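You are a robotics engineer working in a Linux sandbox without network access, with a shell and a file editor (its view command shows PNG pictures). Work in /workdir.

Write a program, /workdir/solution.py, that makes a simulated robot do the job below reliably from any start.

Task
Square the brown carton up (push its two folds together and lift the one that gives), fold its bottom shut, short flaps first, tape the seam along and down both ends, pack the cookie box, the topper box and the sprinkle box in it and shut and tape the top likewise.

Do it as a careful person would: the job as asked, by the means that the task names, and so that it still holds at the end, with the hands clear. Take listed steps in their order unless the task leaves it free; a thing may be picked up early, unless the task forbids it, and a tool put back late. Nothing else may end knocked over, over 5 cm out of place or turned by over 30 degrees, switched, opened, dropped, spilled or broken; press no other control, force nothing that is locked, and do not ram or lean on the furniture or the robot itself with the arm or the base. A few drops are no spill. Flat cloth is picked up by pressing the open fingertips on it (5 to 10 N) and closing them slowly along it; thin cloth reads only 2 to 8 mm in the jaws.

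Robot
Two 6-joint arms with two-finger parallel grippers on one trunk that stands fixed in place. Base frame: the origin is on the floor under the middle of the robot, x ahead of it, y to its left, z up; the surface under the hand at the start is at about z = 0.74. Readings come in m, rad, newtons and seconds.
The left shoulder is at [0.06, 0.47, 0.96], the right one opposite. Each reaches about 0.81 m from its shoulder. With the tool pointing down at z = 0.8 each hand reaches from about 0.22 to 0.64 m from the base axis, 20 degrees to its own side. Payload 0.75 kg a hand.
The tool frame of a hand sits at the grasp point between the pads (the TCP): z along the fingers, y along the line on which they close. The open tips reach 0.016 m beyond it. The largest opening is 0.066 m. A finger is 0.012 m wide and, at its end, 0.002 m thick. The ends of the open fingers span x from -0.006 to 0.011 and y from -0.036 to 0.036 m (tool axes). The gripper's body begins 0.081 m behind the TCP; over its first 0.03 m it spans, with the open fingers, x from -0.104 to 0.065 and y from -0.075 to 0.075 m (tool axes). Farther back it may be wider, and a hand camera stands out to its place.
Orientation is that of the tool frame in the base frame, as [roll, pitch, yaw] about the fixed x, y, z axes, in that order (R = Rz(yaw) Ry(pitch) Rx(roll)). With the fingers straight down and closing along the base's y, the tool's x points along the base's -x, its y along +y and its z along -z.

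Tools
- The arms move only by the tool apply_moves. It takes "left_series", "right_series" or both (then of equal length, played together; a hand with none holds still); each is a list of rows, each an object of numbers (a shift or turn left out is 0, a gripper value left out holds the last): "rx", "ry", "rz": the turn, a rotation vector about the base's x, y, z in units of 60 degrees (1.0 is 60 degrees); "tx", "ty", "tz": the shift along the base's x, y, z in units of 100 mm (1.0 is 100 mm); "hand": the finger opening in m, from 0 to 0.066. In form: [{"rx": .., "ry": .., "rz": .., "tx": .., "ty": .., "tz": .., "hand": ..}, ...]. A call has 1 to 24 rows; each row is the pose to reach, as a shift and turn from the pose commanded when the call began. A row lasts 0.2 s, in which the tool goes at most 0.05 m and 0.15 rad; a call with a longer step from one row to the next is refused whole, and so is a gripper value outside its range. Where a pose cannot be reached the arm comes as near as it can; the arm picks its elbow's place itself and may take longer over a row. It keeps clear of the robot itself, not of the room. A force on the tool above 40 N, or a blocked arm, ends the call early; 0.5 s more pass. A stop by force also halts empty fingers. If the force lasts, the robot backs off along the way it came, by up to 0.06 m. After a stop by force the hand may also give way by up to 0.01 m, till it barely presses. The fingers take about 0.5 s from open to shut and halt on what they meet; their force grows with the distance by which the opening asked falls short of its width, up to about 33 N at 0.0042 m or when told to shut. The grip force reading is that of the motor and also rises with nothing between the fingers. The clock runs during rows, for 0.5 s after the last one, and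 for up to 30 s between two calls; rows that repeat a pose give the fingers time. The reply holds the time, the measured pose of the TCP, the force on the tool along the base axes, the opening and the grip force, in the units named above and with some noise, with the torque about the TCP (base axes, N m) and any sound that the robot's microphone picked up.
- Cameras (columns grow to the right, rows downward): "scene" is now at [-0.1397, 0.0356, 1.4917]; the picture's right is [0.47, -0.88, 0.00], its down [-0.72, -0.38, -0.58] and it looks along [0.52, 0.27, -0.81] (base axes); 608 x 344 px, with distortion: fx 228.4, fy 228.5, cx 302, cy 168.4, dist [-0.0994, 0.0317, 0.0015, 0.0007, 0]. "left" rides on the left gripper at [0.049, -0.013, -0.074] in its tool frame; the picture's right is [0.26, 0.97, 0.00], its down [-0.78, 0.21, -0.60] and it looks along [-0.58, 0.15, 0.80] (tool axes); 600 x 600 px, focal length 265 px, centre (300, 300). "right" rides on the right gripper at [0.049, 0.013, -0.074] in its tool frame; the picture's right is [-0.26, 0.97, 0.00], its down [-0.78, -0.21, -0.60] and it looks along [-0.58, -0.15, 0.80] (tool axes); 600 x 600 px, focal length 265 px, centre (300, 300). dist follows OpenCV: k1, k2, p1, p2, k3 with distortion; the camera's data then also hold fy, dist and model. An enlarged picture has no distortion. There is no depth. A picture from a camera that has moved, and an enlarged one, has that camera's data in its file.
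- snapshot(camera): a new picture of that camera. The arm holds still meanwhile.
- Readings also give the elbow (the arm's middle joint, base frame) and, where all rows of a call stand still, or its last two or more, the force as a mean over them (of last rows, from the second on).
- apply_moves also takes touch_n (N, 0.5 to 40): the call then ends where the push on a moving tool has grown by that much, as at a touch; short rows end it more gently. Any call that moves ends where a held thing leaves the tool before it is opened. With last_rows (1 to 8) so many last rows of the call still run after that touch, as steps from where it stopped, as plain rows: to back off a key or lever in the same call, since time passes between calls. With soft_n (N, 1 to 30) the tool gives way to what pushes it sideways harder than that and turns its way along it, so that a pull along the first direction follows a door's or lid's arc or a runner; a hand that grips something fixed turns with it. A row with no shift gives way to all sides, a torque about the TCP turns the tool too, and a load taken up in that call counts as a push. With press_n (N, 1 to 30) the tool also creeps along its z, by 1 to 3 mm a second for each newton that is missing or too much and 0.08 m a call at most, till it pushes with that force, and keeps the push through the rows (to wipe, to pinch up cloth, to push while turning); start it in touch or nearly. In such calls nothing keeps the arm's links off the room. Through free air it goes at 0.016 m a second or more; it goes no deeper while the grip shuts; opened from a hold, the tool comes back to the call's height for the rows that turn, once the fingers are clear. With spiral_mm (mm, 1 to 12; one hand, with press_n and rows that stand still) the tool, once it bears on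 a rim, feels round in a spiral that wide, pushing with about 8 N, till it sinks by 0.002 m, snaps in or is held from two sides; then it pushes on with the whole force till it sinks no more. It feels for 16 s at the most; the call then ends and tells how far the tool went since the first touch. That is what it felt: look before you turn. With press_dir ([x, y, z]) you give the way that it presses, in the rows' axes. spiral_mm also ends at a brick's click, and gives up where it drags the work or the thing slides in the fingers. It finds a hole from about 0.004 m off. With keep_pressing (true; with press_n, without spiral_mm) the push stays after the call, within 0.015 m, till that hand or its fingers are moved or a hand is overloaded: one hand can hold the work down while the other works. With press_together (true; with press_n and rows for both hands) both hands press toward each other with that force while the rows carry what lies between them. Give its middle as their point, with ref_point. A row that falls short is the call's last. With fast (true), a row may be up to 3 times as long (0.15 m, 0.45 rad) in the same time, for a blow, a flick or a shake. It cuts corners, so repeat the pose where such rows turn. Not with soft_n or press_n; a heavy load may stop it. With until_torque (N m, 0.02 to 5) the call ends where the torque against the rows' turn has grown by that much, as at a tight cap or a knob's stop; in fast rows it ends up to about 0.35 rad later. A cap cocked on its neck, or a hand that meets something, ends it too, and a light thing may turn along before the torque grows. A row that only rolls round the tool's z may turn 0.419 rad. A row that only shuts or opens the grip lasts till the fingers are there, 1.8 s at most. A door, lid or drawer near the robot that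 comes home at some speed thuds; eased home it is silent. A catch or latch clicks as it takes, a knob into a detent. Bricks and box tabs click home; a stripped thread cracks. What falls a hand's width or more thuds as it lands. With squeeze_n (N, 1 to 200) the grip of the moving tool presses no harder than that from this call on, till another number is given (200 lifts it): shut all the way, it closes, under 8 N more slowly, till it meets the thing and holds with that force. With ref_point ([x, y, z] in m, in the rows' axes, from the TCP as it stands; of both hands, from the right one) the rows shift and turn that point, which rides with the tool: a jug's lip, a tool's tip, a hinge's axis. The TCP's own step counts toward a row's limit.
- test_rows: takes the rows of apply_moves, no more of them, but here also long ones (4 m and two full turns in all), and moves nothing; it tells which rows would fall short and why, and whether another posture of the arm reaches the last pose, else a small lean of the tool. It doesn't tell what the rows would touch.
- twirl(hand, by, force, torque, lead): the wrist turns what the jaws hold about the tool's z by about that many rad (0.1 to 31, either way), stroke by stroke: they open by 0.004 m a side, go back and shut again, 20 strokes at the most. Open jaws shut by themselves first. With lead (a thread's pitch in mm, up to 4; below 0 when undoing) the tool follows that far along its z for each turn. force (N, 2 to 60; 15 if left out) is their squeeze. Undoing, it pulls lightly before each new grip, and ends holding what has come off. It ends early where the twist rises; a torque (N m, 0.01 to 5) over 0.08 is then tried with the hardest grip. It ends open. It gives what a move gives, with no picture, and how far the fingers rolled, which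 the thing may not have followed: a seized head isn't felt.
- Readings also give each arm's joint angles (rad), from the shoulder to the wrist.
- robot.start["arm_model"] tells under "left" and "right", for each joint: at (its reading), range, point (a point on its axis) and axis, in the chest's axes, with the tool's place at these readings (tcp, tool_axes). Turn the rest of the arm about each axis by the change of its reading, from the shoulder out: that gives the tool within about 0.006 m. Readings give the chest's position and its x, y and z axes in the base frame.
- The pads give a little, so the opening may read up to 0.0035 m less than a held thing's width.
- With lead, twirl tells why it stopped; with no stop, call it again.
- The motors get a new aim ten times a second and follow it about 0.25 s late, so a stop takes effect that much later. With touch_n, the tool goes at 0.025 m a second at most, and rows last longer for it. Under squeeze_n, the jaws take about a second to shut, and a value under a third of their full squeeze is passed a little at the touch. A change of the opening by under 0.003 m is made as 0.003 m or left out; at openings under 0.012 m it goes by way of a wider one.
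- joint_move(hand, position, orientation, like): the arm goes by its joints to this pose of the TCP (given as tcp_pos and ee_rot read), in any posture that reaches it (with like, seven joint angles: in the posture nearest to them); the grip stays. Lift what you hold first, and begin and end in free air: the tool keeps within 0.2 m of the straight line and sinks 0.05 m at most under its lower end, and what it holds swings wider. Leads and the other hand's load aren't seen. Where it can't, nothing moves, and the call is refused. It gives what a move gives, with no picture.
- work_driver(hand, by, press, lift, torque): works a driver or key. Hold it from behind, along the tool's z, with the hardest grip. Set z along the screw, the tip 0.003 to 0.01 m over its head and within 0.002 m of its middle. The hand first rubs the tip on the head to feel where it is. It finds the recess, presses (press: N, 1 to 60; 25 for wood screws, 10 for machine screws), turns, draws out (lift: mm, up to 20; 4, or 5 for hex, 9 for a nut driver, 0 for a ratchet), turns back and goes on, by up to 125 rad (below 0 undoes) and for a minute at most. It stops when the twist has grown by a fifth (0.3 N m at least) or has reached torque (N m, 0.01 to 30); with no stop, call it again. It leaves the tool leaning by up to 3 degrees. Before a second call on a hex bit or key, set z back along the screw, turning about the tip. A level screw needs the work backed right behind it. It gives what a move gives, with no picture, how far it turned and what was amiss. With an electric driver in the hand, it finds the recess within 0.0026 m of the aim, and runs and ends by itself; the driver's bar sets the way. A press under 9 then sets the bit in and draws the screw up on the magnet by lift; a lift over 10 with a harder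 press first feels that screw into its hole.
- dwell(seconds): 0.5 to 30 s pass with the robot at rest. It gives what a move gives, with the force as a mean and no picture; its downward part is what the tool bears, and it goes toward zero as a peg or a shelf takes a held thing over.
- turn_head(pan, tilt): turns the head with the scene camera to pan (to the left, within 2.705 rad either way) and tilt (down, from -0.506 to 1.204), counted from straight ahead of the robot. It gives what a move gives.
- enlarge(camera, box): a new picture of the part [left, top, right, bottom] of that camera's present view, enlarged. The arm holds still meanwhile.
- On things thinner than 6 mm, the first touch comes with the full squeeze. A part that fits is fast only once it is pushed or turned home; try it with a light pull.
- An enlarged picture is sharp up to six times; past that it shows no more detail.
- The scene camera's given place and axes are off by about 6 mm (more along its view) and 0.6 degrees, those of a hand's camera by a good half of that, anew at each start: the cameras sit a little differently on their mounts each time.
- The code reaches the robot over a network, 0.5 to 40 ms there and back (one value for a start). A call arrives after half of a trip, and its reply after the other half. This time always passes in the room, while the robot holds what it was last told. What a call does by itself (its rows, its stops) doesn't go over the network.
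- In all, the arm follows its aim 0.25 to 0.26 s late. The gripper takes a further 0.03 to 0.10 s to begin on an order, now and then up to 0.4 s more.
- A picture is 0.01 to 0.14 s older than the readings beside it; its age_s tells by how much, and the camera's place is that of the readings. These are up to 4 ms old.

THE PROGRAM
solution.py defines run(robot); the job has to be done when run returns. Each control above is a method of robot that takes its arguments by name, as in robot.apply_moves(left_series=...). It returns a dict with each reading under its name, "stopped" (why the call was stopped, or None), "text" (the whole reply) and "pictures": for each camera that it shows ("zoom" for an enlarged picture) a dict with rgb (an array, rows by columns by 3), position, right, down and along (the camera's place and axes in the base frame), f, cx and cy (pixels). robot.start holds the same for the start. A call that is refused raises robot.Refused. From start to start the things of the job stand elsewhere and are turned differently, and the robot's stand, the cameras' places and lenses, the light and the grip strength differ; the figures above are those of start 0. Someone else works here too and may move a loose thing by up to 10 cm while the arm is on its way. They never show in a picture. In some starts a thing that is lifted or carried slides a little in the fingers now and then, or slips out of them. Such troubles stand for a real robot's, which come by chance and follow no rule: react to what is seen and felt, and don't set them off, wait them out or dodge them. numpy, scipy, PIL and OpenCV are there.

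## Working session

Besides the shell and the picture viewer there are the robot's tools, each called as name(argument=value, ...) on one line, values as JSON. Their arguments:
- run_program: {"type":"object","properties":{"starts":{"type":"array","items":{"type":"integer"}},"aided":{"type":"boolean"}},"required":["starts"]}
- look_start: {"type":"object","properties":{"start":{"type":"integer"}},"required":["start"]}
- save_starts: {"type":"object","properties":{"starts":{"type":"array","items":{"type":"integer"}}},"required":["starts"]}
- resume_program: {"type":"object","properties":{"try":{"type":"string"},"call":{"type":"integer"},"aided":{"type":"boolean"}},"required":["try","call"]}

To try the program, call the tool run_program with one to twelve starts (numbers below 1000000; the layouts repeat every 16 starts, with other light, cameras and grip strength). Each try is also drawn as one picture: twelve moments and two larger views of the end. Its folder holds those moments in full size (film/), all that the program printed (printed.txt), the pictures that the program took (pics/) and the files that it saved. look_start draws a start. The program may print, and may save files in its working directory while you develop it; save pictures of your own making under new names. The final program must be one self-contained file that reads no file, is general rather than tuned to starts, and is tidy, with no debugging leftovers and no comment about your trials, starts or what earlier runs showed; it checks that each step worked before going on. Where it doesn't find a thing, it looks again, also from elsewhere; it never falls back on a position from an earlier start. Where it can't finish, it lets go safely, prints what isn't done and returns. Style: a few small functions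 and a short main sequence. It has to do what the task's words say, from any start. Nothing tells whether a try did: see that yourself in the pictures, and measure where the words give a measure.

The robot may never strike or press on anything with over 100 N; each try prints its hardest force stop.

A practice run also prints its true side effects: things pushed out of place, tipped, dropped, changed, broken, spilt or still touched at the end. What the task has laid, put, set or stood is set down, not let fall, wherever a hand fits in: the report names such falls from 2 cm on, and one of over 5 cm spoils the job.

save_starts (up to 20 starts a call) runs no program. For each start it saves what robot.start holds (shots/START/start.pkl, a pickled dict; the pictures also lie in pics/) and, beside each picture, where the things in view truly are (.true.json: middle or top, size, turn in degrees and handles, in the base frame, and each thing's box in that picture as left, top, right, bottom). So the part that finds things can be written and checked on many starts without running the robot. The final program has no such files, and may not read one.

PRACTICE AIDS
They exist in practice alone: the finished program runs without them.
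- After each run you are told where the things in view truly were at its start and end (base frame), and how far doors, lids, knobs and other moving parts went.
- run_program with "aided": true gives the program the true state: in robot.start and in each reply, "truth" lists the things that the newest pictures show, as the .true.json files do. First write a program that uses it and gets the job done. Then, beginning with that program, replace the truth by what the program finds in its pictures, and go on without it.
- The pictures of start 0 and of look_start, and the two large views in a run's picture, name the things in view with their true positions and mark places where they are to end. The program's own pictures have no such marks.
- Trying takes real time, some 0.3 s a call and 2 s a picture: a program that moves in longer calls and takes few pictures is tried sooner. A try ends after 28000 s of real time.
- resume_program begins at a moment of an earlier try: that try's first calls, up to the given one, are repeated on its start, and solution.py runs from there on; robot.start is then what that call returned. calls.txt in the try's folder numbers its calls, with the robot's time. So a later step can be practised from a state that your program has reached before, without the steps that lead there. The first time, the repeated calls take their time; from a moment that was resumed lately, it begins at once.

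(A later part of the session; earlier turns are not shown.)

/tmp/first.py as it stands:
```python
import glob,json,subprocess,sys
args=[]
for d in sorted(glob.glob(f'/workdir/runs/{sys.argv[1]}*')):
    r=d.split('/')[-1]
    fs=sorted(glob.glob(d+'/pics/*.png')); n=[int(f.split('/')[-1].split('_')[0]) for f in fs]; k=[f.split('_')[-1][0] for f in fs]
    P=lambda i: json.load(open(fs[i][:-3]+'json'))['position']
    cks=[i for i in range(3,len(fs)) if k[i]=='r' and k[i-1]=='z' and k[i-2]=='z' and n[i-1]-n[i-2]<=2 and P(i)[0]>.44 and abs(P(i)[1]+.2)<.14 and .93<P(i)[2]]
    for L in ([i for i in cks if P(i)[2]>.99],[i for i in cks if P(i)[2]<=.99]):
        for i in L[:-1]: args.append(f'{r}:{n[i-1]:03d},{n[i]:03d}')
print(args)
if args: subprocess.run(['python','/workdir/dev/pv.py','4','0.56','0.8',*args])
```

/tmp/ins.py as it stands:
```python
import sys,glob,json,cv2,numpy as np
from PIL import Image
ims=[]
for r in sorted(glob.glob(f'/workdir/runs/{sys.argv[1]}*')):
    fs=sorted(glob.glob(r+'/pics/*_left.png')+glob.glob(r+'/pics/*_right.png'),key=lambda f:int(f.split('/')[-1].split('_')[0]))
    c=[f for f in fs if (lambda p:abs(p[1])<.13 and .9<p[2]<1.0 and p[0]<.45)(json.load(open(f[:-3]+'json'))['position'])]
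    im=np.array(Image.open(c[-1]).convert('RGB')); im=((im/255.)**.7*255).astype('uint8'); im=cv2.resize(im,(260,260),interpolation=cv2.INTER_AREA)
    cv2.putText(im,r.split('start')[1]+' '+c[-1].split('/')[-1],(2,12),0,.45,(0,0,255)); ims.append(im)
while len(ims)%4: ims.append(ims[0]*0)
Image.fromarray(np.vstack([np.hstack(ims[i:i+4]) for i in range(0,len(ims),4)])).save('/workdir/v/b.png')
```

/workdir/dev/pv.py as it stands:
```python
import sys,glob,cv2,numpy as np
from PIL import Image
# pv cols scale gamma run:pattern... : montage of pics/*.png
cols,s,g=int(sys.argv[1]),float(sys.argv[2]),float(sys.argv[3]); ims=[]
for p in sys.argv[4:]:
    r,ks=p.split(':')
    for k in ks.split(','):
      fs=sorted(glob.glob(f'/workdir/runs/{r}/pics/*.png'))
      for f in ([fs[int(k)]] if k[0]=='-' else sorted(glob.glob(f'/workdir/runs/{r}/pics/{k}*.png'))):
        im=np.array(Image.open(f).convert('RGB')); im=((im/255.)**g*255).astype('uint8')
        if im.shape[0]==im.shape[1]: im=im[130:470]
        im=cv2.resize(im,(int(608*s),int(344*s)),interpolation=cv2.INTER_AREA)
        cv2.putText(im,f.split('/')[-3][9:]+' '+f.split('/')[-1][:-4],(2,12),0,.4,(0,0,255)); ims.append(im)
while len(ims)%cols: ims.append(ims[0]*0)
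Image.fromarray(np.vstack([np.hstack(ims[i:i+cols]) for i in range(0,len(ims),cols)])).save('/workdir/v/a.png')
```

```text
truly, at the start (base frame, m): brown carton middle [0.387, 0.044, 0.742], turned -95.0 degrees; cookie box middle [0.31, 0.327, 0.759], turned -99.0 degrees; brown carton inside top [0.345, 0.048, 0.818], turned -95.0 degrees; topper box middle [0.507, 0.229, 0.757], turned 64.0 degrees; sprinkle box middle [0.57, -0.108, 0.758], turned 128.0 degrees; brown carton back wall middle [0.374, -0.105, 0.751], turned to 178.0 degrees (shut 90.0, open 0.0); brown carton back bottom flap middle [0.288, -0.098, 0.751], turned to 0.0 degrees (shut 90.0, open 0.0); brown carton back top flap middle [0.46, -0.113, 0.751], turned to 0.0 degrees (shut 90.0, open 0.0); brown carton front bottom flap middle [0.301, 0.052, 0.742], turned to 0.0 degrees (shut 90.0, open 0.0); brown carton left wall middle [0.39, 0.079, 0.748], turned to 2.0 degrees (shut 90.0, open 0.0); brown carton left bottom flap middle [0.308, 0.086, 0.748], turned to 0.0 degrees (shut 90.0, open 0.0); red tape gun middle [0.42, -0.284, 0.769], turned -1.0 degrees; brown carton front top flap middle [0.473, 0.036, 0.742], turned to 0.0 degrees (shut 90.0, open 0.0); brown carton left top flap middle [0.473, 0.072, 0.748], turned to 0.0 degrees (shut 90.0, open 0.0); carton leaflet middle [0.74, 0.124, 0.873], turned -91.0 degrees
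truly, at the end (base frame, m): brown carton middle [0.452, -0.108, 0.79], turned 131.0 degrees; cookie box middle [0.48, -0.013, 0.766], turned -139.0 degrees; topper box middle [0.525, -0.067, 0.763], turned -139.0 degrees; small dropper bottle middle [0.308, -0.529, 0.773], turned -115.0 degrees; small dropper bottle middle [0.348, -0.571, 0.773], turned -90.0 degrees; red tape gun middle [0.421, -0.295, 0.769], turned -3.0 degrees; small dropper bottle middle [0.308, -0.613, 0.773], turned -65.0 degrees; small dropper bottle middle [0.348, -0.655, 0.773], turned -115.0 degrees; small dropper bottle middle [0.308, -0.697, 0.773], turned -90.0 degrees; colour holder middle [0.418, -0.655, 0.753], turned -90.0 degrees; brown carton front top flap middle [0.48, -0.082, 0.838], turned to 90.2 degrees (shut 90.0, open 0.0); small dropper bottle middle [0.348, -0.739, 0.773], turned -65.0 degrees; brown carton left top flap middle [0.558, -0.112, 0.833], turned to 91.9 degrees (shut 90.0, open 0.0)
truly, parts that move: brown carton back wall turns from 90 (shut) to 0 (open) degrees: 178 at the start, 45 to 178 on the way, 90.1 at the end; brown carton back bottom flap turns from 90 (shut) to 0 (open) degrees: 0 at the start, -0.2 to 90.6 on the way, 90 at the end; brown carton back top flap turns from 90 (shut) to 0 (open) degrees: 0 at the start, -80.5 to 90.3 on the way, 90.3 at the end; brown carton front bottom flap turns from 90 (shut) to 0 (open) degrees: 0 at the start, -0.7 to 90.6 on the way, 90 at the end; brown carton left wall turns from 90 (shut) to 0 (open) degrees: 2 at the start, 2 to 135 on the way, 89.9 at the end; brown carton left bottom flap turns from 90 (shut) to 0 (open) degrees: 0 at the start, 0 to 155.4 on the way, 89.7 at the end; brown carton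 front top flap turns from 90 (shut) to 0 (open) degrees: 0 at the start, -92.4 to 90.5 on the way, 90.2 at the end; brown carton left top flap turns from 90 (shut) to 0 (open) degrees: 0 at the start, 0 to 152.8 on the way, 91.9 at the end
The carton is packed and taped.

start 6004: the program ran to its end; ended at 676 s after 384 calls; force stops 0; side effects: none; picture: runs/089_start6004/film.png
truly, at the start (base frame, m): brown carton middle [0.365, 0.117, 0.742], turned -62.0 degrees; cookie box middle [0.338, 0.438, 0.759], turned -24.0 degrees; brown carton inside top [0.328, 0.097, 0.818], turned -62.0 degrees; topper box middle [0.596, 0.213, 0.757], turned -17.0 degrees; sprinkle box middle [0.576, -0.162, 0.758], turned 57.0 degrees; brown carton back bottom flap middle [0.36, -0.056, 0.751], turned to 0.0 degrees (shut 90.0, open 0.0); brown carton front bottom flap middle [0.289, 0.076, 0.742], turned to 0.0 degrees (shut 90.0, open 0.0); brown carton left bottom flap middle [0.276, 0.109, 0.748], turned to 0.0 degrees (shut 90.0, open 0.0); brown carton back wall middle [0.436, -0.015, 0.751], turned to 178.0 degrees (shut 90.0, open 0.0); brown carton left wall middle [0.348, 0.148, 0.748], turned to 2.0 degrees (shut 90.0, open 0.0); brown carton left top flap middle [0.421, 0.187, 0.748], turned to 0.0 degrees (shut 90.0, open 0.0); brown carton back top flap middle [0.512, 0.026, 0.751], turned to 0.0 degrees (shut 90.0, open 0.0); brown carton front top flap middle [0.441, 0.158, 0.742], turned to 0.0 degrees (shut 90.0, open 0.0); red tape gun middle [0.43, -0.326, 0.769], turned 14.0 degrees
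truly, at the end (base frame, m): brown carton middle [0.445, -0.098, 0.79], turned 134.0 degrees; cookie box middle [0.466, -0.007, 0.766], turned -137.0 degrees; topper box middle [0.515, -0.057, 0.763], turned -137.0 degrees; small dropper bottle middle [0.308, -0.529, 0.773], turned -115.0 degrees; red tape gun middle [0.431, -0.334, 0.769], turned 12.0 degrees; small dropper bottle middle [0.348, -0.571, 0.773], turned -90.0 degrees; small dropper bottle middle [0.308, -0.613, 0.773], turned -65.0 degrees; small dropper bottle middle [0.348, -0.655, 0.773], turned -115.0 degrees; colour holder middle [0.418, -0.655, 0.753], turned -90.0 degrees; small dropper bottle middle [0.308, -0.697, 0.773], turned -90.0 degrees; brown carton front top flap middle [0.473, -0.071, 0.839], turned to 88.0 degrees (shut 90.0, open 0.0); small dropper bottle middle [0.348, -0.739, 0.773], turned -65.0 degrees; brown carton left top flap middle [0.552, -0.098, 0.833], turned to 91.3 degrees (shut 90.0, open 0.0)
truly, parts that move: brown carton back bottom flap turns from 90 (shut) to 0 (open) degrees: 0 at the start, 0 to 90.6 on the way, 90 at the end; brown carton front bottom flap turns from 90 (shut) to 0 (open) degrees: 0 at the start, -0.8 to 90.5 on the way, 90 at the end; brown carton left bottom flap turns from 90 (shut) to 0 (open) degrees: 0 at the start, -2.3 to 155.2 on the way, 89.7 at the end; brown carton back wall turns from 90 (shut) to 0 (open) degrees: 178 at the start, 45 to 178 on the way, 90 at the end; brown carton left wall turns from 90 (shut) to 0 (open) degrees: 2 at the start, 2 to 135 on the way, 90 at the end; brown carton left top flap turns from 90 (shut) to 0 (open) degrees: 0 at the start, 0 to 151.9 on the way, 91.3 at the end; brown carton back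 top flap turns from 90 (shut) to 0 (open) degrees: 0 at the start, -80.3 to 90.3 on the way, 88.2 at the end; brown carton front top flap turns from 90 (shut) to 0 (open) degrees: 0 at the start, -92.5 to 90.3 on the way, 88 at the end
The carton is packed and taped.

start 6005: the program ran to its end; ended at 657 s after 383 calls; force stops 0; side effects: none; picture: runs/089_start6005/film.png
truly, at the start (base frame, m): brown carton middle [0.426, 0.137, 0.742], turned -83.0 degrees; cookie box middle [0.296, 0.398, 0.759], turned -134.0 degrees; brown carton inside top [0.384, 0.132, 0.818], turned -83.0 degrees; topper box middle [0.541, 0.36, 0.757], turned -118.0 degrees; sprinkle box middle [0.625, -0.099, 0.758], turned 102.0 degrees; brown carton back bottom flap middle [0.359, -0.023, 0.751], turned to 0.0 degrees (shut 90.0, open 0.0); brown carton left wall middle [0.422, 0.172, 0.748], turned to 2.0 degrees (shut 90.0, open 0.0); brown carton left top flap middle [0.504, 0.182, 0.748], turned to 0.0 degrees (shut 90.0, open 0.0); brown carton left bottom flap middle [0.34, 0.162, 0.748], turned to 0.0 degrees (shut 90.0, open 0.0); brown carton front bottom flap middle [0.34, 0.126, 0.742], turned to 0.0 degrees (shut 90.0, open 0.0); brown carton front top flap middle [0.512, 0.147, 0.742], turned to 0.0 degrees (shut 90.0, open 0.0); brown carton back wall middle [0.444, -0.012, 0.751], turned to 178.0 degrees (shut 90.0, open 0.0); brown carton back top flap middle [0.53, -0.002, 0.751], turned to 0.0 degrees (shut 90.0, open 0.0)
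truly, at the end (base frame, m): brown carton middle [0.434, -0.103, 0.79], turned 132.0 degrees; cookie box middle [0.454, -0.013, 0.766], turned 43.0 degrees; topper box middle [0.502, -0.066, 0.763], turned 42.0 degrees; small dropper bottle middle [0.308, -0.529, 0.773], turned -115.0 degrees; small dropper bottle middle [0.348, -0.571, 0.773], turned -90.0 degrees; small dropper bottle middle [0.308, -0.613, 0.773], turned -65.0 degrees; red tape gun middle [0.46, -0.323, 0.769], turned 2.0 degrees; small dropper bottle middle [0.348, -0.655, 0.773], turned -115.0 degrees; small dropper bottle middle [0.308, -0.697, 0.773], turned -90.0 degrees; colour holder middle [0.418, -0.655, 0.753], turned -90.0 degrees; brown carton front top flap middle [0.462, -0.077, 0.838], turned to 90.0 degrees (shut 90.0, open 0.0); small dropper bottle middle [0.348, -0.739, 0.773], turned -65.0 degrees; brown carton left top flap middle [0.54, -0.107, 0.833], turned to 91.2 degrees (shut 90.0, open 0.0)
truly, parts that move: brown carton back bottom flap turns from 90 (shut) to 0 (open) degrees: 0 at the start, 0 to 90.5 on the way, 90 at the end; brown carton left wall turns from 90 (shut) to 0 (open) degrees: 2 at the start, 2 to 135 on the way, 89.8 at the end; brown carton left top flap turns from 90 (shut) to 0 (open) degrees: 0 at the start, 0 to 151.7 on the way, 91.2 at the end; brown carton left bottom flap turns from 90 (shut) to 0 (open) degrees: 0 at the start, -1.7 to 154.8 on the way, 89.7 at the end; brown carton front bottom flap turns from 90 (shut) to 0 (open) degrees: 0 at the start, -1.2 to 90.4 on the way, 90 at the end; brown carton front top flap turns from 90 (shut) to 0 (open) degrees: 0 at the start, -91.6 to 90.3 on the way, 90 at the end; brown carton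 back wall turns from 90 (shut) to 0 (open) degrees: 178 at the start, 45 to 178 on the way, 90.2 at the end; brown carton back top flap turns from 90 (shut) to 0 (open) degrees: 0 at the start, -80.9 to 90.3 on the way, 90.3 at the end
The carton is packed and taped.

start 6006: the program ran to its end; ended at 761 s after 441 calls; force stops 0; side effects: none; picture: runs/089_start6006/film.png
truly, at the start (base frame, m): cookie box middle [0.72, 0.322, 0.759], turned -143.0 degrees; brown carton inside top [0.422, 0.075, 0.818], turned -98.0 degrees; topper box middle [0.686, 0.15, 0.757], turned 50.0 degrees; sprinkle box middle [0.633, -0.189, 0.758], turned 139.0 degrees; brown carton back bottom flap middle [0.358, -0.067, 0.751], turned to 0.0 degrees (shut 90.0, open 0.0); brown carton back wall middle [0.443, -0.079, 0.751], turned to 178.0 degrees (shut 90.0, open 0.0); brown carton front bottom flap middle [0.378, 0.081, 0.742], turned to 0.0 degrees (shut 90.0, open 0.0); brown carton left bottom flap middle [0.387, 0.115, 0.748], turned to 0.0 degrees (shut 90.0, open 0.0); brown carton back top flap middle [0.529, -0.091, 0.751], turned to 0.0 degrees (shut 90.0, open 0.0); brown carton left wall middle [0.468, 0.104, 0.748], turned to 2.0 degrees (shut 90.0, open 0.0); brown carton front top flap middle [0.549, 0.058, 0.742], turned to 0.0 degrees (shut 90.0, open 0.0); brown carton left top flap middle [0.55, 0.093, 0.748], turned to 0.0 degrees (shut 90.0, open 0.0); red tape gun middle [0.532, -0.335, 0.769], turned 8.0 degrees
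truly, at the end (base frame, m): brown carton middle [0.444, -0.107, 0.79], turned 132.0 degrees; cookie box middle [0.468, -0.014, 0.766], turned 43.0 degrees; brown carton inside top [0.501, -0.056, 0.748], turned 132.0 degrees; topper box middle [0.513, -0.068, 0.762], turned -139.0 degrees; small dropper bottle middle [0.408, -0.529, 0.773], turned -115.0 degrees; small dropper bottle middle [0.448, -0.571, 0.773], turned -90.0 degrees; small dropper bottle middle [0.408, -0.613, 0.773], turned -65.0 degrees; red tape gun middle [0.54, -0.339, 0.769], turned 6.0 degrees; small dropper bottle middle [0.448, -0.655, 0.773], turned -115.0 degrees; small dropper bottle middle [0.408, -0.697, 0.773], turned -90.0 degrees; brown carton front top flap middle [0.472, -0.081, 0.838], turned to 90.2 degrees (shut 90.0, open 0.0); colour holder middle [0.518, -0.655, 0.753], turned -90.0 degrees; brown carton left top flap middle [0.551, -0.111, 0.834], turned to 90.6 degrees (shut 90.0, open 0.0)
truly, parts that move: brown carton back bottom flap turns from 90 (shut) to 0 (open) degrees: 0 at the start, 0 to 90.6 on the way, 90 at the end; brown carton back wall turns from 90 (shut) to 0 (open) degrees: 178 at the start, 45 to 178 on the way, 89.2 at the end; brown carton front bottom flap turns from 90 (shut) to 0 (open) degrees: 0 at the start, -1.6 to 90.5 on the way, 90 at the end; brown carton left bottom flap turns from 90 (shut) to 0 (open) degrees: 0 at the start, -0.5 to 155 on the way, 89.7 at the end; brown carton back top flap turns from 90 (shut) to 0 (open) degrees: 0 at the start, -81.6 to 90.3 on the way, 90.3 at the end; brown carton left wall turns from 90 (shut) to 0 (open) degrees: 2 at the start, 2 to 135 on the way, 90.8 at the end; brown carton front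 top flap turns from 90 (shut) to 0 (open) degrees: 0 at the start, -92.9 to 90.4 on the way, 90.2 at the end; brown carton left top flap turns from 90 (shut) to 0 (open) degrees: 0 at the start, 0 to 150.6 on the way, 90.6 at the end
The carton is packed and taped.

start 6007: the program ran to its end; ended at 713 s after 386 calls; force stops 0; side effects: none; picture: runs/089_start6007/film.png
truly, at the start (base frame, m): brown carton middle [0.419, 0.026, 0.742], turned -107.0 degrees; cookie box middle [0.391, 0.32, 0.759], turned -148.0 degrees; brown carton inside top [0.379, 0.038, 0.818], turned -107.0 degrees; topper box middle [0.512, 0.263, 0.757], turned 104.0 degrees; sprinkle box middle [0.634, -0.058, 0.758], turned -57.0 degrees; brown carton back wall middle [0.375, -0.118, 0.751], turned to 178.0 degrees (shut 90.0, open 0.0); brown carton back bottom flap middle [0.293, -0.092, 0.751], turned to 0.0 degrees (shut 90.0, open 0.0); brown carton back top flap middle [0.458, -0.143, 0.751], turned to 0.0 degrees (shut 90.0, open 0.0); brown carton left bottom flap middle [0.351, 0.083, 0.748], turned to 0.0 degrees (shut 90.0, open 0.0); brown carton front bottom flap middle [0.337, 0.051, 0.742], turned to 0.0 degrees (shut 90.0, open 0.0); brown carton left wall middle [0.43, 0.059, 0.748], turned to 2.0 degrees (shut 90.0, open 0.0); brown carton front top flap middle [0.502, 0.0, 0.742], turned to 0.0 degrees (shut 90.0, open 0.0); brown carton left top flap middle [0.508, 0.035, 0.748], turned to 0.0 degrees (shut 90.0, open 0.0); red tape gun middle [0.545, -0.271, 0.769], turned 27.0 degrees
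truly, at the end (base frame, m): brown carton middle [0.451, -0.096, 0.79], turned 134.0 degrees; cookie box middle [0.476, -0.004, 0.766], turned 42.0 degrees; topper box middle [0.525, -0.056, 0.763], turned 42.0 degrees; small dropper bottle middle [0.358, -0.529, 0.773], turned -115.0 degrees; small dropper bottle middle [0.398, -0.571, 0.773], turned -90.0 degrees; small dropper bottle middle [0.358, -0.613, 0.773], turned -65.0 degrees; small dropper bottle middle [0.398, -0.655, 0.773], turned -115.0 degrees; red tape gun middle [0.549, -0.28, 0.769], turned 25.0 degrees; small dropper bottle middle [0.358, -0.697, 0.773], turned -90.0 degrees; colour holder middle [0.468, -0.655, 0.753], turned -90.0 degrees; brown carton front top flap middle [0.479, -0.07, 0.838], turned to 90.2 degrees (shut 90.0, open 0.0); small dropper bottle middle [0.398, -0.739, 0.773], turned -65.0 degrees; brown carton left top flap middle [0.56, -0.097, 0.834], turned to 90.8 degrees (shut 90.0, open 0.0)
truly, parts that move: brown carton back wall turns from 90 (shut) to 0 (open) degrees: 178 at the start, 45 to 178 on the way, 88.8 at the end; brown carton back bottom flap turns from 90 (shut) to 0 (open) degrees: 0 at the start, -0.6 to 90.5 on the way, 90 at the end; brown carton back top flap turns from 90 (shut) to 0 (open) degrees: 0 at the start, -81.1 to 90.3 on the way, 90.3 at the end; brown carton left bottom flap turns from 90 (shut) to 0 (open) degrees: 0 at the start, -1.7 to 155.3 on the way, 89.7 at the end; brown carton front bottom flap turns from 90 (shut) to 0 (open) degrees: 0 at the start, -1 to 90.5 on the way, 90 at the end; brown carton left wall turns from 90 (shut) to 0 (open) degrees: 2 at the start, 2 to 135 on the way, 91.2 at the end; brown carton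 front top flap turns from 90 (shut) to 0 (open) degrees: 0 at the start, -92.4 to 90.4 on the way, 90.2 at the end; brown carton left top flap turns from 90 (shut) to 0 (open) degrees: 0 at the start, 0 to 151.1 on the way, 90.8 at the end
The carton is packed and taped.

start 6008: the program ran to its end; ended at 806 s after 460 calls; force stops 0; side effects: none; picture: runs/089_start6008/film.png
truly, at the start (base frame, m): brown carton middle [0.423, 0.14, 0.742], turned -90.0 degrees; cookie box middle [0.437, 0.342, 0.759], turned 0.0 degrees; brown carton inside top [0.381, 0.14, 0.818], turned -90.0 degrees; topper box middle [0.613, 0.227, 0.757], turned -118.0 degrees; sprinkle box middle [0.621, -0.114, 0.758], turned -77.0 degrees; brown carton back bottom flap middle [0.337, -0.01, 0.751], turned to 0.0 degrees (shut 90.0, open 0.0); brown carton back wall middle [0.423, -0.01, 0.751], turned to 178.0 degrees (shut 90.0, open 0.0); brown carton front bottom flap middle [0.337, 0.14, 0.742], turned to 0.0 degrees (shut 90.0, open 0.0); brown carton back top flap middle [0.509, -0.01, 0.751], turned to 0.0 degrees (shut 90.0, open 0.0); brown carton left bottom flap middle [0.34, 0.175, 0.748], turned to 0.0 degrees (shut 90.0, open 0.0); brown carton left wall middle [0.423, 0.175, 0.748], turned to 2.0 degrees (shut 90.0, open 0.0); brown carton left top flap middle [0.505, 0.175, 0.748], turned to 0.0 degrees (shut 90.0, open 0.0); brown carton front top flap middle [0.509, 0.14, 0.742], turned to 0.0 degrees (shut 90.0, open 0.0); red tape gun middle [0.452, -0.321, 0.769], turned 10.0 degrees
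truly, at the end (base frame, m): brown carton middle [0.455, -0.105, 0.79], turned 132.0 degrees; cookie box middle [0.482, -0.011, 0.766], turned -138.0 degrees; topper box middle [0.529, -0.067, 0.763], turned 41.0 degrees; small dropper bottle middle [0.358, -0.529, 0.773], turned -115.0 degrees; small dropper bottle middle [0.398, -0.571, 0.773], turned -90.0 degrees; red tape gun middle [0.466, -0.328, 0.769], turned 9.0 degrees; small dropper bottle middle [0.358, -0.613, 0.773], turned -65.0 degrees; small dropper bottle middle [0.398, -0.655, 0.773], turned -115.0 degrees; small dropper bottle middle [0.358, -0.697, 0.773], turned -90.0 degrees; colour holder middle [0.468, -0.655, 0.753], turned -90.0 degrees; brown carton front top flap middle [0.484, -0.079, 0.838], turned to 90.2 degrees (shut 90.0, open 0.0); brown carton left top flap middle [0.562, -0.108, 0.833], turned to 91.7 degrees (shut 90.0, open 0.0); small dropper bottle middle [0.398, -0.739, 0.773], turned -65.0 degrees
truly, parts that move: brown carton back bottom flap turns from 90 (shut) to 0 (open) degrees: 0 at the start, 0 to 90.6 on the way, 90 at the end; brown carton back wall turns from 90 (shut) to 0 (open) degrees: 178 at the start, 45 to 178 on the way, 90 at the end; brown carton front bottom flap turns from 90 (shut) to 0 (open) degrees: 0 at the start, -0.1 to 90.6 on the way, 90 at the end; brown carton back top flap turns from 90 (shut) to 0 (open) degrees: 0 at the start, -80.5 to 90.3 on the way, 90.3 at the end; brown carton left bottom flap turns from 90 (shut) to 0 (open) degrees: 0 at the start, -0.7 to 155.1 on the way, 89.7 at the end; brown carton left wall turns from 90 (shut) to 0 (open) degrees: 2 at the start, 2 to 135 on the way, 90 at the end; brown carton left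 top flap turns from 90 (shut) to 0 (open) degrees: 0 at the start, 0 to 152.4 on the way, 91.7 at the end; brown carton front top flap turns from 90 (shut) to 0 (open) degrees: 0 at the start, -93.1 to 90.5 on the way, 90.2 at the end
Trouble: stopped in row 18 (right hand): the held thing left the tool; the commanded pose is now the measured one
Trouble: stopped in row 8 (left hand): the held thing left the tool; the commanded pose is now the measured one
The carton is packed and taped.

start 6009: the program ran to its end; ended at 792 s after 427 calls; force stops 0; side effects: none; picture: runs/089_start6009/film.png
truly, at the start (base frame, m): brown carton middle [0.403, 0.156, 0.742], turned -79.0 degrees; cookie box middle [0.357, 0.359, 0.759], turned -105.0 degrees; brown carton inside top [0.362, 0.148, 0.818], turned -79.0 degrees; topper box middle [0.617, 0.263, 0.757], turned 78.0 degrees; sprinkle box middle [0.537, -0.159, 0.758], turned 6.0 degrees; brown carton left wall middle [0.397, 0.19, 0.748], turned to 2.0 degrees (shut 90.0, open 0.0); brown carton left bottom flap middle [0.316, 0.174, 0.748], turned to 0.0 degrees (shut 90.0, open 0.0); brown carton left top flap middle [0.478, 0.206, 0.748], turned to 0.0 degrees (shut 90.0, open 0.0); brown carton front bottom flap middle [0.319, 0.139, 0.742], turned to 0.0 degrees (shut 90.0, open 0.0); brown carton back bottom flap middle [0.347, -0.008, 0.751], turned to 0.0 degrees (shut 90.0, open 0.0); brown carton front top flap middle [0.488, 0.172, 0.742], turned to 0.0 degrees (shut 90.0, open 0.0); brown carton back wall middle [0.432, 0.009, 0.751], turned to 178.0 degrees (shut 90.0, open 0.0); brown carton back top flap middle [0.517, 0.025, 0.751], turned to 0.0 degrees (shut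 90.0, open 0.0)
truly, at the end (base frame, m): brown carton middle [0.455, -0.101, 0.79], turned 136.0 degrees; cookie box middle [0.476, -0.006, 0.766], turned 46.0 degrees; topper box middle [0.527, -0.053, 0.762], turned 45.0 degrees; small dropper bottle middle [0.358, -0.529, 0.773], turned -115.0 degrees; red tape gun middle [0.459, -0.333, 0.769], turned 4.0 degrees; small dropper bottle middle [0.398, -0.571, 0.773], turned -90.0 degrees; small dropper bottle middle [0.358, -0.613, 0.773], turned -65.0 degrees; small dropper bottle middle [0.398, -0.655, 0.773], turned -115.0 degrees; small dropper bottle middle [0.358, -0.697, 0.773], turned -90.0 degrees; colour holder middle [0.468, -0.655, 0.753], turned -90.0 degrees; brown carton front top flap middle [0.481, -0.074, 0.838], turned to 90.3 degrees (shut 90.0, open 0.0); small dropper bottle middle [0.398, -0.739, 0.773], turned -65.0 degrees; brown carton left top flap middle [0.563, -0.098, 0.834], turned to 90.2 degrees (shut 90.0, open 0.0)
truly, parts that move: brown carton left wall turns from 90 (shut) to 0 (open) degrees: 2 at the start, 2 to 135 on the way, 91.3 at the end; brown carton left bottom flap turns from 90 (shut) to 0 (open) degrees: 0 at the start, -2.2 to 155.5 on the way, 89.7 at the end; brown carton left top flap turns from 90 (shut) to 0 (open) degrees: 0 at the start, 0 to 150.2 on the way, 90.2 at the end; brown carton front bottom flap turns from 90 (shut) to 0 (open) degrees: 0 at the start, -1.1 to 90.4 on the way, 90 at the end; brown carton back bottom flap turns from 90 (shut) to 0 (open) degrees: 0 at the start, 0 to 90.5 on the way, 90 at the end; brown carton front top flap turns from 90 (shut) to 0 (open) degrees: 0 at the start, -96 to 90.4 on the way, 90.3 at the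 end; brown carton back wall turns from 90 (shut) to 0 (open) degrees: 178 at the start, 45 to 178 on the way, 88.7 at the end; brown carton back top flap turns from 90 (shut) to 0 (open) degrees: 0 at the start, -81.1 to 90.3 on the way, 90.3 at the end
The carton is packed and taped.

start 6010: the program ran to its end; ended at 716 s after 394 calls; force stops 0; side effects: none; picture: runs/089_start6010/film.png
truly, at the start (base frame, m): brown carton middle [0.392, 0.167, 0.742], turned 1.0 degrees; cookie box middle [0.547, 0.383, 0.759], turned -126.0 degrees; brown carton inside top [0.392, 0.125, 0.818], turned 1.0 degrees; topper box middle [0.391, 0.394, 0.757], turned -60.0 degrees; sprinkle box middle [0.551, -0.141, 0.758], turned 77.0 degrees; brown carton left bottom flap middle [0.357, 0.084, 0.748], turned to 0.0 degrees (shut 90.0, open 0.0); brown carton front bottom flap middle [0.392, 0.081, 0.742], turned to 0.1 degrees (shut 90.0, open 0.0); brown carton left wall middle [0.356, 0.167, 0.748], turned to 2.0 degrees (shut 90.0, open 0.0); brown carton back bottom flap middle [0.542, 0.082, 0.751], turned to 0.0 degrees (shut 90.0, open 0.0); brown carton front top flap middle [0.391, 0.253, 0.742], turned to 0.0 degrees (shut 90.0, open 0.0); brown carton left top flap middle [0.356, 0.249, 0.748], turned to 0.0 degrees (shut 90.0, open 0.0); brown carton back top flap middle [0.541, 0.255, 0.751], turned to 0.0 degrees (shut 90.0, open 0.0); brown carton back wall middle [0.541, 0.169, 0.751], turned to 178.0 degrees (shut 90.0, open 0.0); red tape gun middle [0.445, -0.318, 0.769], turned 0.0 degrees
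truly, at the end (base frame, m): brown carton middle [0.442, -0.099, 0.79], turned 132.0 degrees; cookie box middle [0.471, -0.007, 0.766], turned 43.0 degrees; topper box middle [0.52, -0.059, 0.763], turned -139.0 degrees; small dropper bottle middle [0.358, -0.529, 0.773], turned -115.0 degrees; red tape gun middle [0.448, -0.328, 0.769], turned 1.0 degrees; small dropper bottle middle [0.398, -0.571, 0.773], turned -90.0 degrees; small dropper bottle middle [0.358, -0.613, 0.773], turned -65.0 degrees; small dropper bottle middle [0.398, -0.655, 0.773], turned -115.0 degrees; small dropper bottle middle [0.358, -0.697, 0.773], turned -90.0 degrees; colour holder middle [0.468, -0.655, 0.753], turned -90.0 degrees; brown carton front top flap middle [0.471, -0.073, 0.838], turned to 90.2 degrees (shut 90.0, open 0.0); brown carton left top flap middle [0.551, -0.102, 0.834], turned to 90.4 degrees (shut 90.0, open 0.0); small dropper bottle middle [0.398, -0.739, 0.773], turned -65.0 degrees
truly, parts that move: brown carton left bottom flap turns from 90 (shut) to 0 (open) degrees: 0 at the start, -0.7 to 155.4 on the way, 89.7 at the end; brown carton front bottom flap turns from 90 (shut) to 0 (open) degrees: 0.1 at the start, -0.5 to 90.5 on the way, 90 at the end; brown carton left wall turns from 90 (shut) to 0 (open) degrees: 2 at the start, 2 to 135 on the way, 91.7 at the end; brown carton back bottom flap turns from 90 (shut) to 0 (open) degrees: 0 at the start, 0 to 90.5 on the way, 90 at the end; brown carton front top flap turns from 90 (shut) to 0 (open) degrees: 0 at the start, -91.6 to 90.6 on the way, 90.2 at the end; brown carton left top flap turns from 90 (shut) to 0 (open) degrees: 0 at the start, 0 to 150.4 on the way, 90.4 at the end; brown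 carton back top flap turns from 90 (shut) to 0 (open) degrees: 0 at the start, -80.8 to 90.3 on the way, 90.2 at the end; brown carton back wall turns from 90 (shut) to 0 (open) degrees: 178 at the start, 45 to 178 on the way, 88.3 at the end
The carton is packed and taped.

start 6011: the program ran to its end; ended at 734 s after 392 calls; force stops 0; side effects: none; picture: runs/089_start6011/film.png
truly, at the start (base frame, m): brown carton middle [0.423, 0.14, 0.742], turned -90.0 degrees; cookie box middle [0.619, 0.215, 0.759], turned -132.0 degrees; brown carton inside top [0.381, 0.14, 0.818], turned -90.0 degrees; topper box middle [0.625, 0.426, 0.757], turned 88.0 degrees; sprinkle box middle [0.505, -0.179, 0.758], turned 169.0 degrees; brown carton back bottom flap middle [0.337, -0.01, 0.751], turned to 0.0 degrees (shut 90.0, open 0.0); brown carton back wall middle [0.423, -0.01, 0.751], turned to 178.0 degrees (shut 90.0, open 0.0); brown carton left bottom flap middle [0.341, 0.175, 0.748], turned to 0.0 degrees (shut 90.0, open 0.0); brown carton left wall middle [0.423, 0.175, 0.748], turned to 2.0 degrees (shut 90.0, open 0.0); brown carton front bottom flap middle [0.337, 0.14, 0.742], turned to 0.0 degrees (shut 90.0, open 0.0); brown carton left top flap middle [0.505, 0.175, 0.748], turned to 0.0 degrees (shut 90.0, open 0.0); brown carton back top flap middle [0.509, -0.01, 0.751], turned to 0.0 degrees (shut 90.0, open 0.0); brown carton front top flap middle [0.509, 0.14, 0.742], turned to 0.0 degrees (shut 90.0, open 0.0)
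truly, at the end (base frame, m): brown carton middle [0.456, -0.101, 0.79], turned 133.0 degrees; cookie box middle [0.483, -0.004, 0.766], turned -137.0 degrees; topper box middle [0.531, -0.058, 0.763], turned 42.0 degrees; small dropper bottle middle [0.358, -0.529, 0.773], turned -115.0 degrees; red tape gun middle [0.454, -0.331, 0.769], turned 9.0 degrees; small dropper bottle middle [0.398, -0.571, 0.773], turned -90.0 degrees; small dropper bottle middle [0.358, -0.613, 0.773], turned -65.0 degrees; small dropper bottle middle [0.398, -0.655, 0.773], turned -115.0 degrees; small dropper bottle middle [0.358, -0.697, 0.773], turned -90.0 degrees; colour holder middle [0.468, -0.655, 0.753], turned -90.0 degrees; brown carton front top flap middle [0.484, -0.075, 0.838], turned to 90.2 degrees (shut 90.0, open 0.0); brown carton left top flap middle [0.563, -0.104, 0.834], turned to 90.6 degrees (shut 90.0, open 0.0); small dropper bottle middle [0.398, -0.739, 0.773], turned -65.0 degrees
truly, parts that move: brown carton back bottom flap turns from 90 (shut) to 0 (open) degrees: 0 at the start, -7.8 to 90.5 on the way, 90 at the end; brown carton back wall turns from 90 (shut) to 0 (open) degrees: 178 at the start, 45 to 178 on the way, 89.4 at the end; brown carton left bottom flap turns from 90 (shut) to 0 (open) degrees: 0 at the start, -7.6 to 155.1 on the way, 89.7 at the end; brown carton left wall turns from 90 (shut) to 0 (open) degrees: 2 at the start, 2 to 135 on the way, 90.6 at the end; brown carton front bottom flap turns from 90 (shut) to 0 (open) degrees: 0 at the start, -1 to 90.5 on the way, 90 at the end; brown carton left top flap turns from 90 (shut) to 0 (open) degrees: 0 at the start, -7.9 to 150.8 on the way, 90.6 at the end; brown carton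 back top flap turns from 90 (shut) to 0 (open) degrees: 0 at the start, -80.7 to 90.3 on the way, 90.3 at the end; brown carton front top flap turns from 90 (shut) to 0 (open) degrees: 0 at the start, -91.9 to 90.4 on the way, 90.2 at the end
Trouble: the carton did not open
The carton is packed and taped.
```

```bash
cd /workdir; cat dev/fin.py; python /tmp/first.py 089; cp v/a.png v/c.png; python dev/fin.py 089; python /tmp/ins.py 089
```

```text
import sys,glob,cv2,numpy as np,re
from PIL import Image
# fin run-prefix : for each try, the last tape check of the bottom and of the top (from above, from behind)
rows=[]
for r in sorted(g for a in sys.argv[1:] for g in glob.glob(f'/workdir/runs/{a}*')):
    fs=sorted(glob.glob(r+'/pics/*.png')); n=[int(f.split('/')[-1].split('_')[0]) for f in fs]; k=[f.split('_')[-1][0] for f in fs]
    o=np.argsort(n,kind='stable'); fs,n,k=[fs[i] for i in o],[n[i] for i in o],[k[i] for i in o]
    import json
    cks=[i for i in range(3,len(fs)) if k[i]=='r' and k[i-1]=='z' and k[i-2]=='z' and n[i-1]-n[i-2]<=2 and json.load(open(fs[i][:-3]+'json'))['position'][0]>.44 and abs(json.load(open(fs[i][:-3]+'json'))['position'][1]+.2)<.14 and json.load(open(fs[i][:-3]+'json'))['position'][2]>.93]
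    zs=[json.load(open(fs[i][:-3]+'json'))['position'][2] for i in cks]
    bot=[i for i,z in zip(cks,zs) if z>.99]; top=[i for i,z in zip(cks,zs) if z<=.99]; ims=[]
    for L in(bot,top):
        for j in(-1,0):
            if not L: ims.append(np.zeros((170,170,3),'uint8')); continue
            im=np.array(Image.open(fs[L[-1]+j]).convert('RGB')); im=((im/255.)**.8*255).astype('uint8')
            H,W=im.shape[:2]; im=im[:,W//2-H//2:W//2+H//2] if j else im[180:520,230:570]
            im=cv2.resize(im,(170,170),interpolation=cv2.INTER_AREA)
            if j: cv2.putText(im,r.split('start')[1]+' x%d'%len(L),(2,12),0,.45,(0,0,255))
            ims.append(im)
    rows.append(np.hstack(ims))
if len(rows)%2: rows.append(rows[0]*0)
Image.fromarray(np.vstack([np.hstack(rows[i:i+2]) for i in range(0,len(rows),2)])).save('/workdir/v/a.png')
['089_start6006:210,212', '089_start6008:211,213', '089_start6009:427,429']
```

View /workdir/v/a.png

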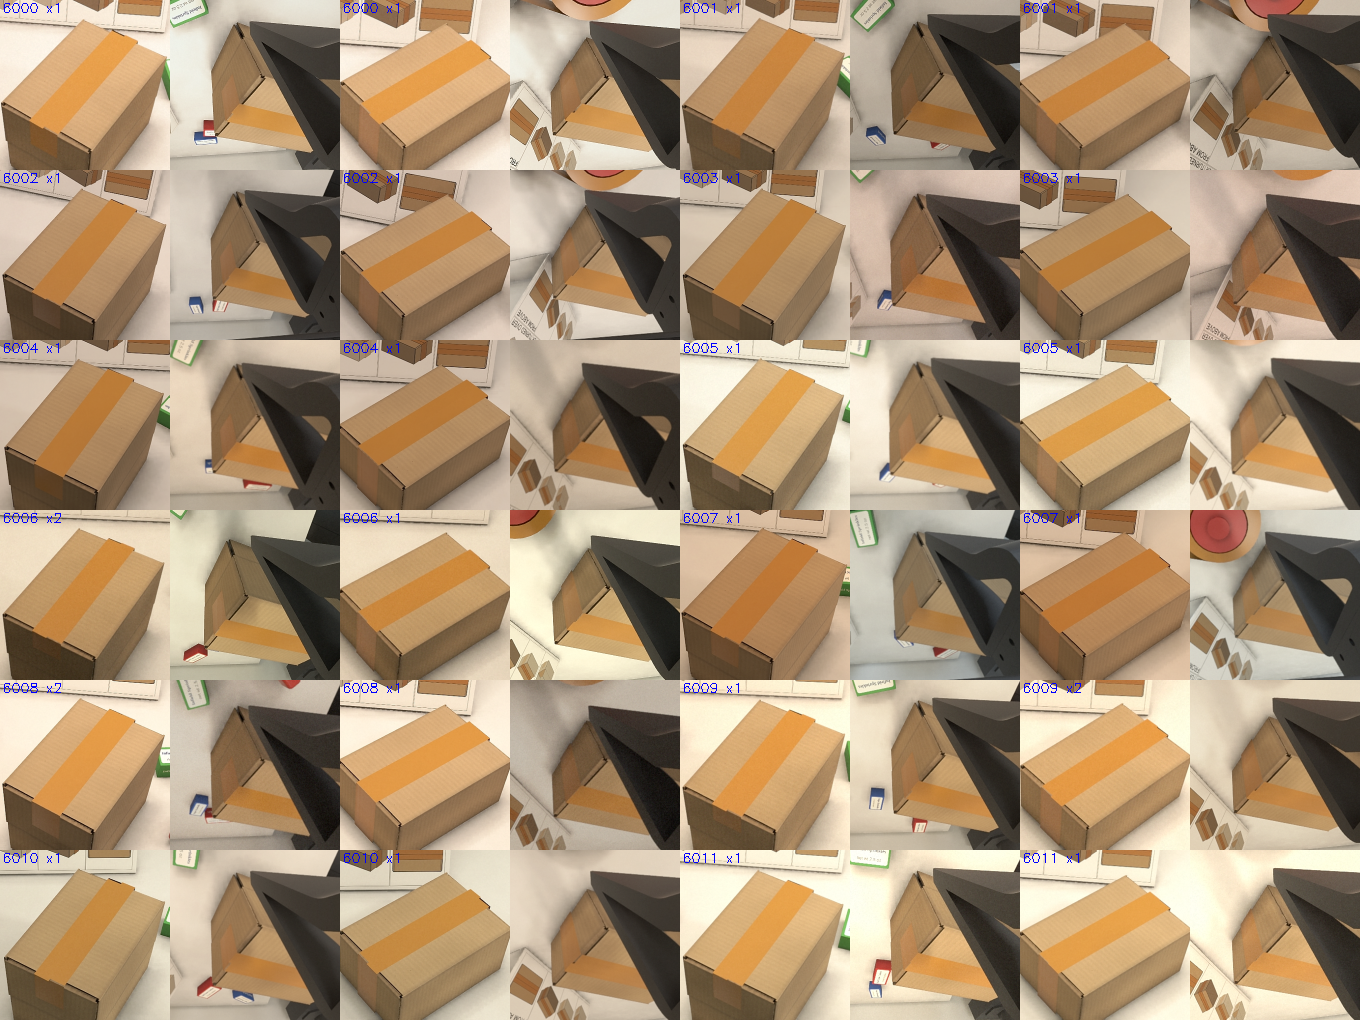

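View /workdir/v/b.png

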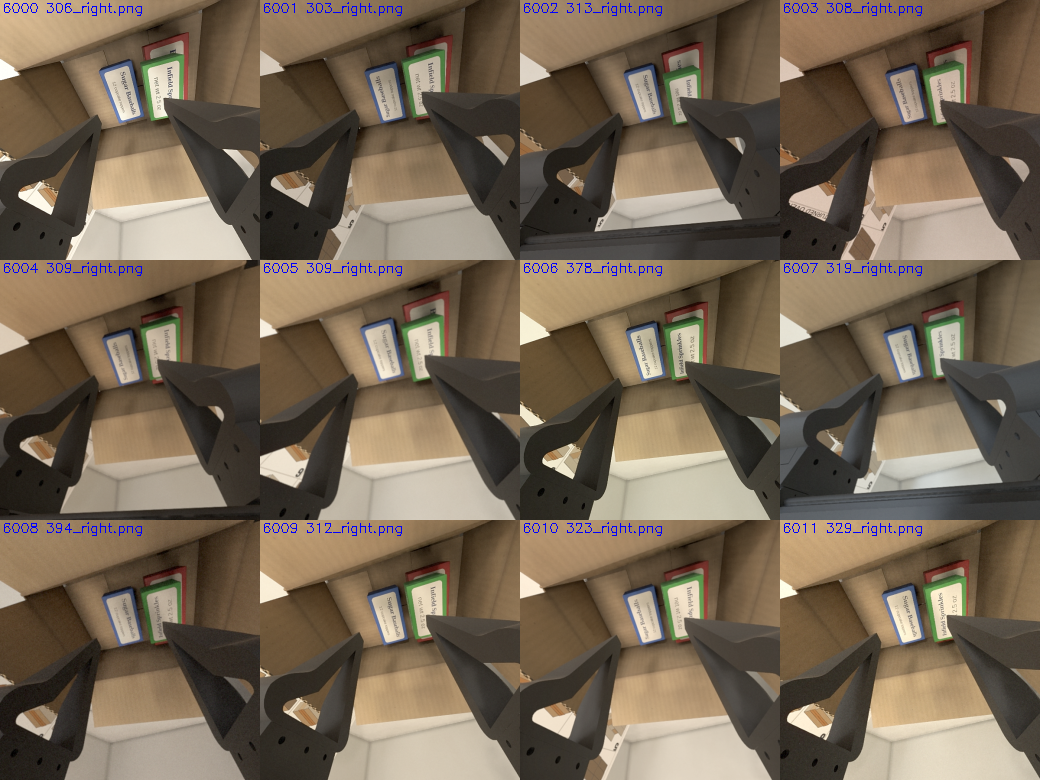

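```bash
cd /workdir; grep -n -i "left the tool\|stopp" runs/089_start6008/calls.txt | head; wc -l runs/089_start6008/calls.txt; sed -n 1,3p runs/089_start6008/calls.txt; ls runs/089_start6008/pics/*.png | xargs -n1 basename | tr '\n' ' '; echo; ls runs/089_start6004/film; ls runs/089_start6000/pics/*.png | xargs -n1 basename | tr '\n' ' '
```

```text
460 runs/089_start6008/calls.txt
1 1.1 s turn_head
2 1.1 s snapshot
3 3.9 s apply_moves
000_left.png 000_right.png 000_scene.png 002_scene.png 005_zoom.png 008_zoom.png 010_zoom.png 012_zoom.png 015_zoom.png 017_zoom.png 020_zoom.png 023_left.png 024_right.png 026_zoom.png 034_zoom.png 041_zoom.png 049_zoom.png 073_zoom.png 074_zoom.png 085_zoom.png 086_zoom.png 095_zoom.png 104_zoom.png 120_zoom.png 122_zoom.png 127_zoom.png 139_zoom.png 155_zoom.png 173_zoom.png 210_zoom.png 211_zoom.png 213_right.png 215_zoom.png 218_zoom.png 223_zoom.png 233_zoom.png 261_zoom.png 262_zoom.png 264_right.png 266_zoom.png 267_zoom.png 280_zoom.png 281_zoom.png 293_zoom.png 294_zoom.png 304_zoom.png 305_zoom.png 319_zoom.png 320_zoom.png 321_zoom.png 323_left.png 336_left.png 339_zoom.png 340_zoom.png 342_left.png 354_zoom.png 357_left.png 360_zoom.png 362_left.png 375_left.png 378_zoom.png 379_zoom.png 381_right.png 394_right.png 397_zoom.png 416_zoom.png 423_zoom.png 424_zoom.png 426_zoom.png 430_zoom.png 443_zoom.png 457_zoom.png 474_zoom.png 506_zoom.png 507_zoom.png 509_right.png 511_zoom.png 
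00_0s.png
01_21s.png
02_45s.png
03_86s.png
04_113s.png
05_151s.png
06_193s.png
07_240s.png
08_302s.png
09_429s.png
10_551s.png
11_676s.png
000_left.png 000_right.png 000_scene.png 002_scene.png 005_zoom.png 008_zoom.png 010_zoom.png 012_zoom.png 015_zoom.png 017_zoom.png 020_zoom.png 023_left.png 024_right.png 026_zoom.png 034_zoom.png 042_zoom.png 049_zoom.png 072_zoom.png 073_zoom.png 085_zoom.png 086_zoom.png 094_zoom.png 103_zoom.png 120_zoom.png 122_zoom.png 127_zoom.png 138_zoom.png 154_zoom.png 172_zoom.png 205_zoom.png 206_zoom.png 209_right.png 211_zoom.png 212_zoom.png 224_zoom.png 225_zoom.png 235_zoom.png 236_zoom.png 251_zoom.png 252_zoom.png 253_zoom.png 255_left.png 268_left.png 271_zoom.png 272_zoom.png 274_left.png 287_left.png 290_zoom.png 291_zoom.png 294_right.png 306_right.png 310_zoom.png 329_zoom.png 336_zoom.png 337_zoom.png 339_zoom.png 344_zoom.png 355_zoom.png 370_zoom.png 386_zoom.png 415_zoom.png 416_zoom.png 418_right.png 420_zoom.png 
```

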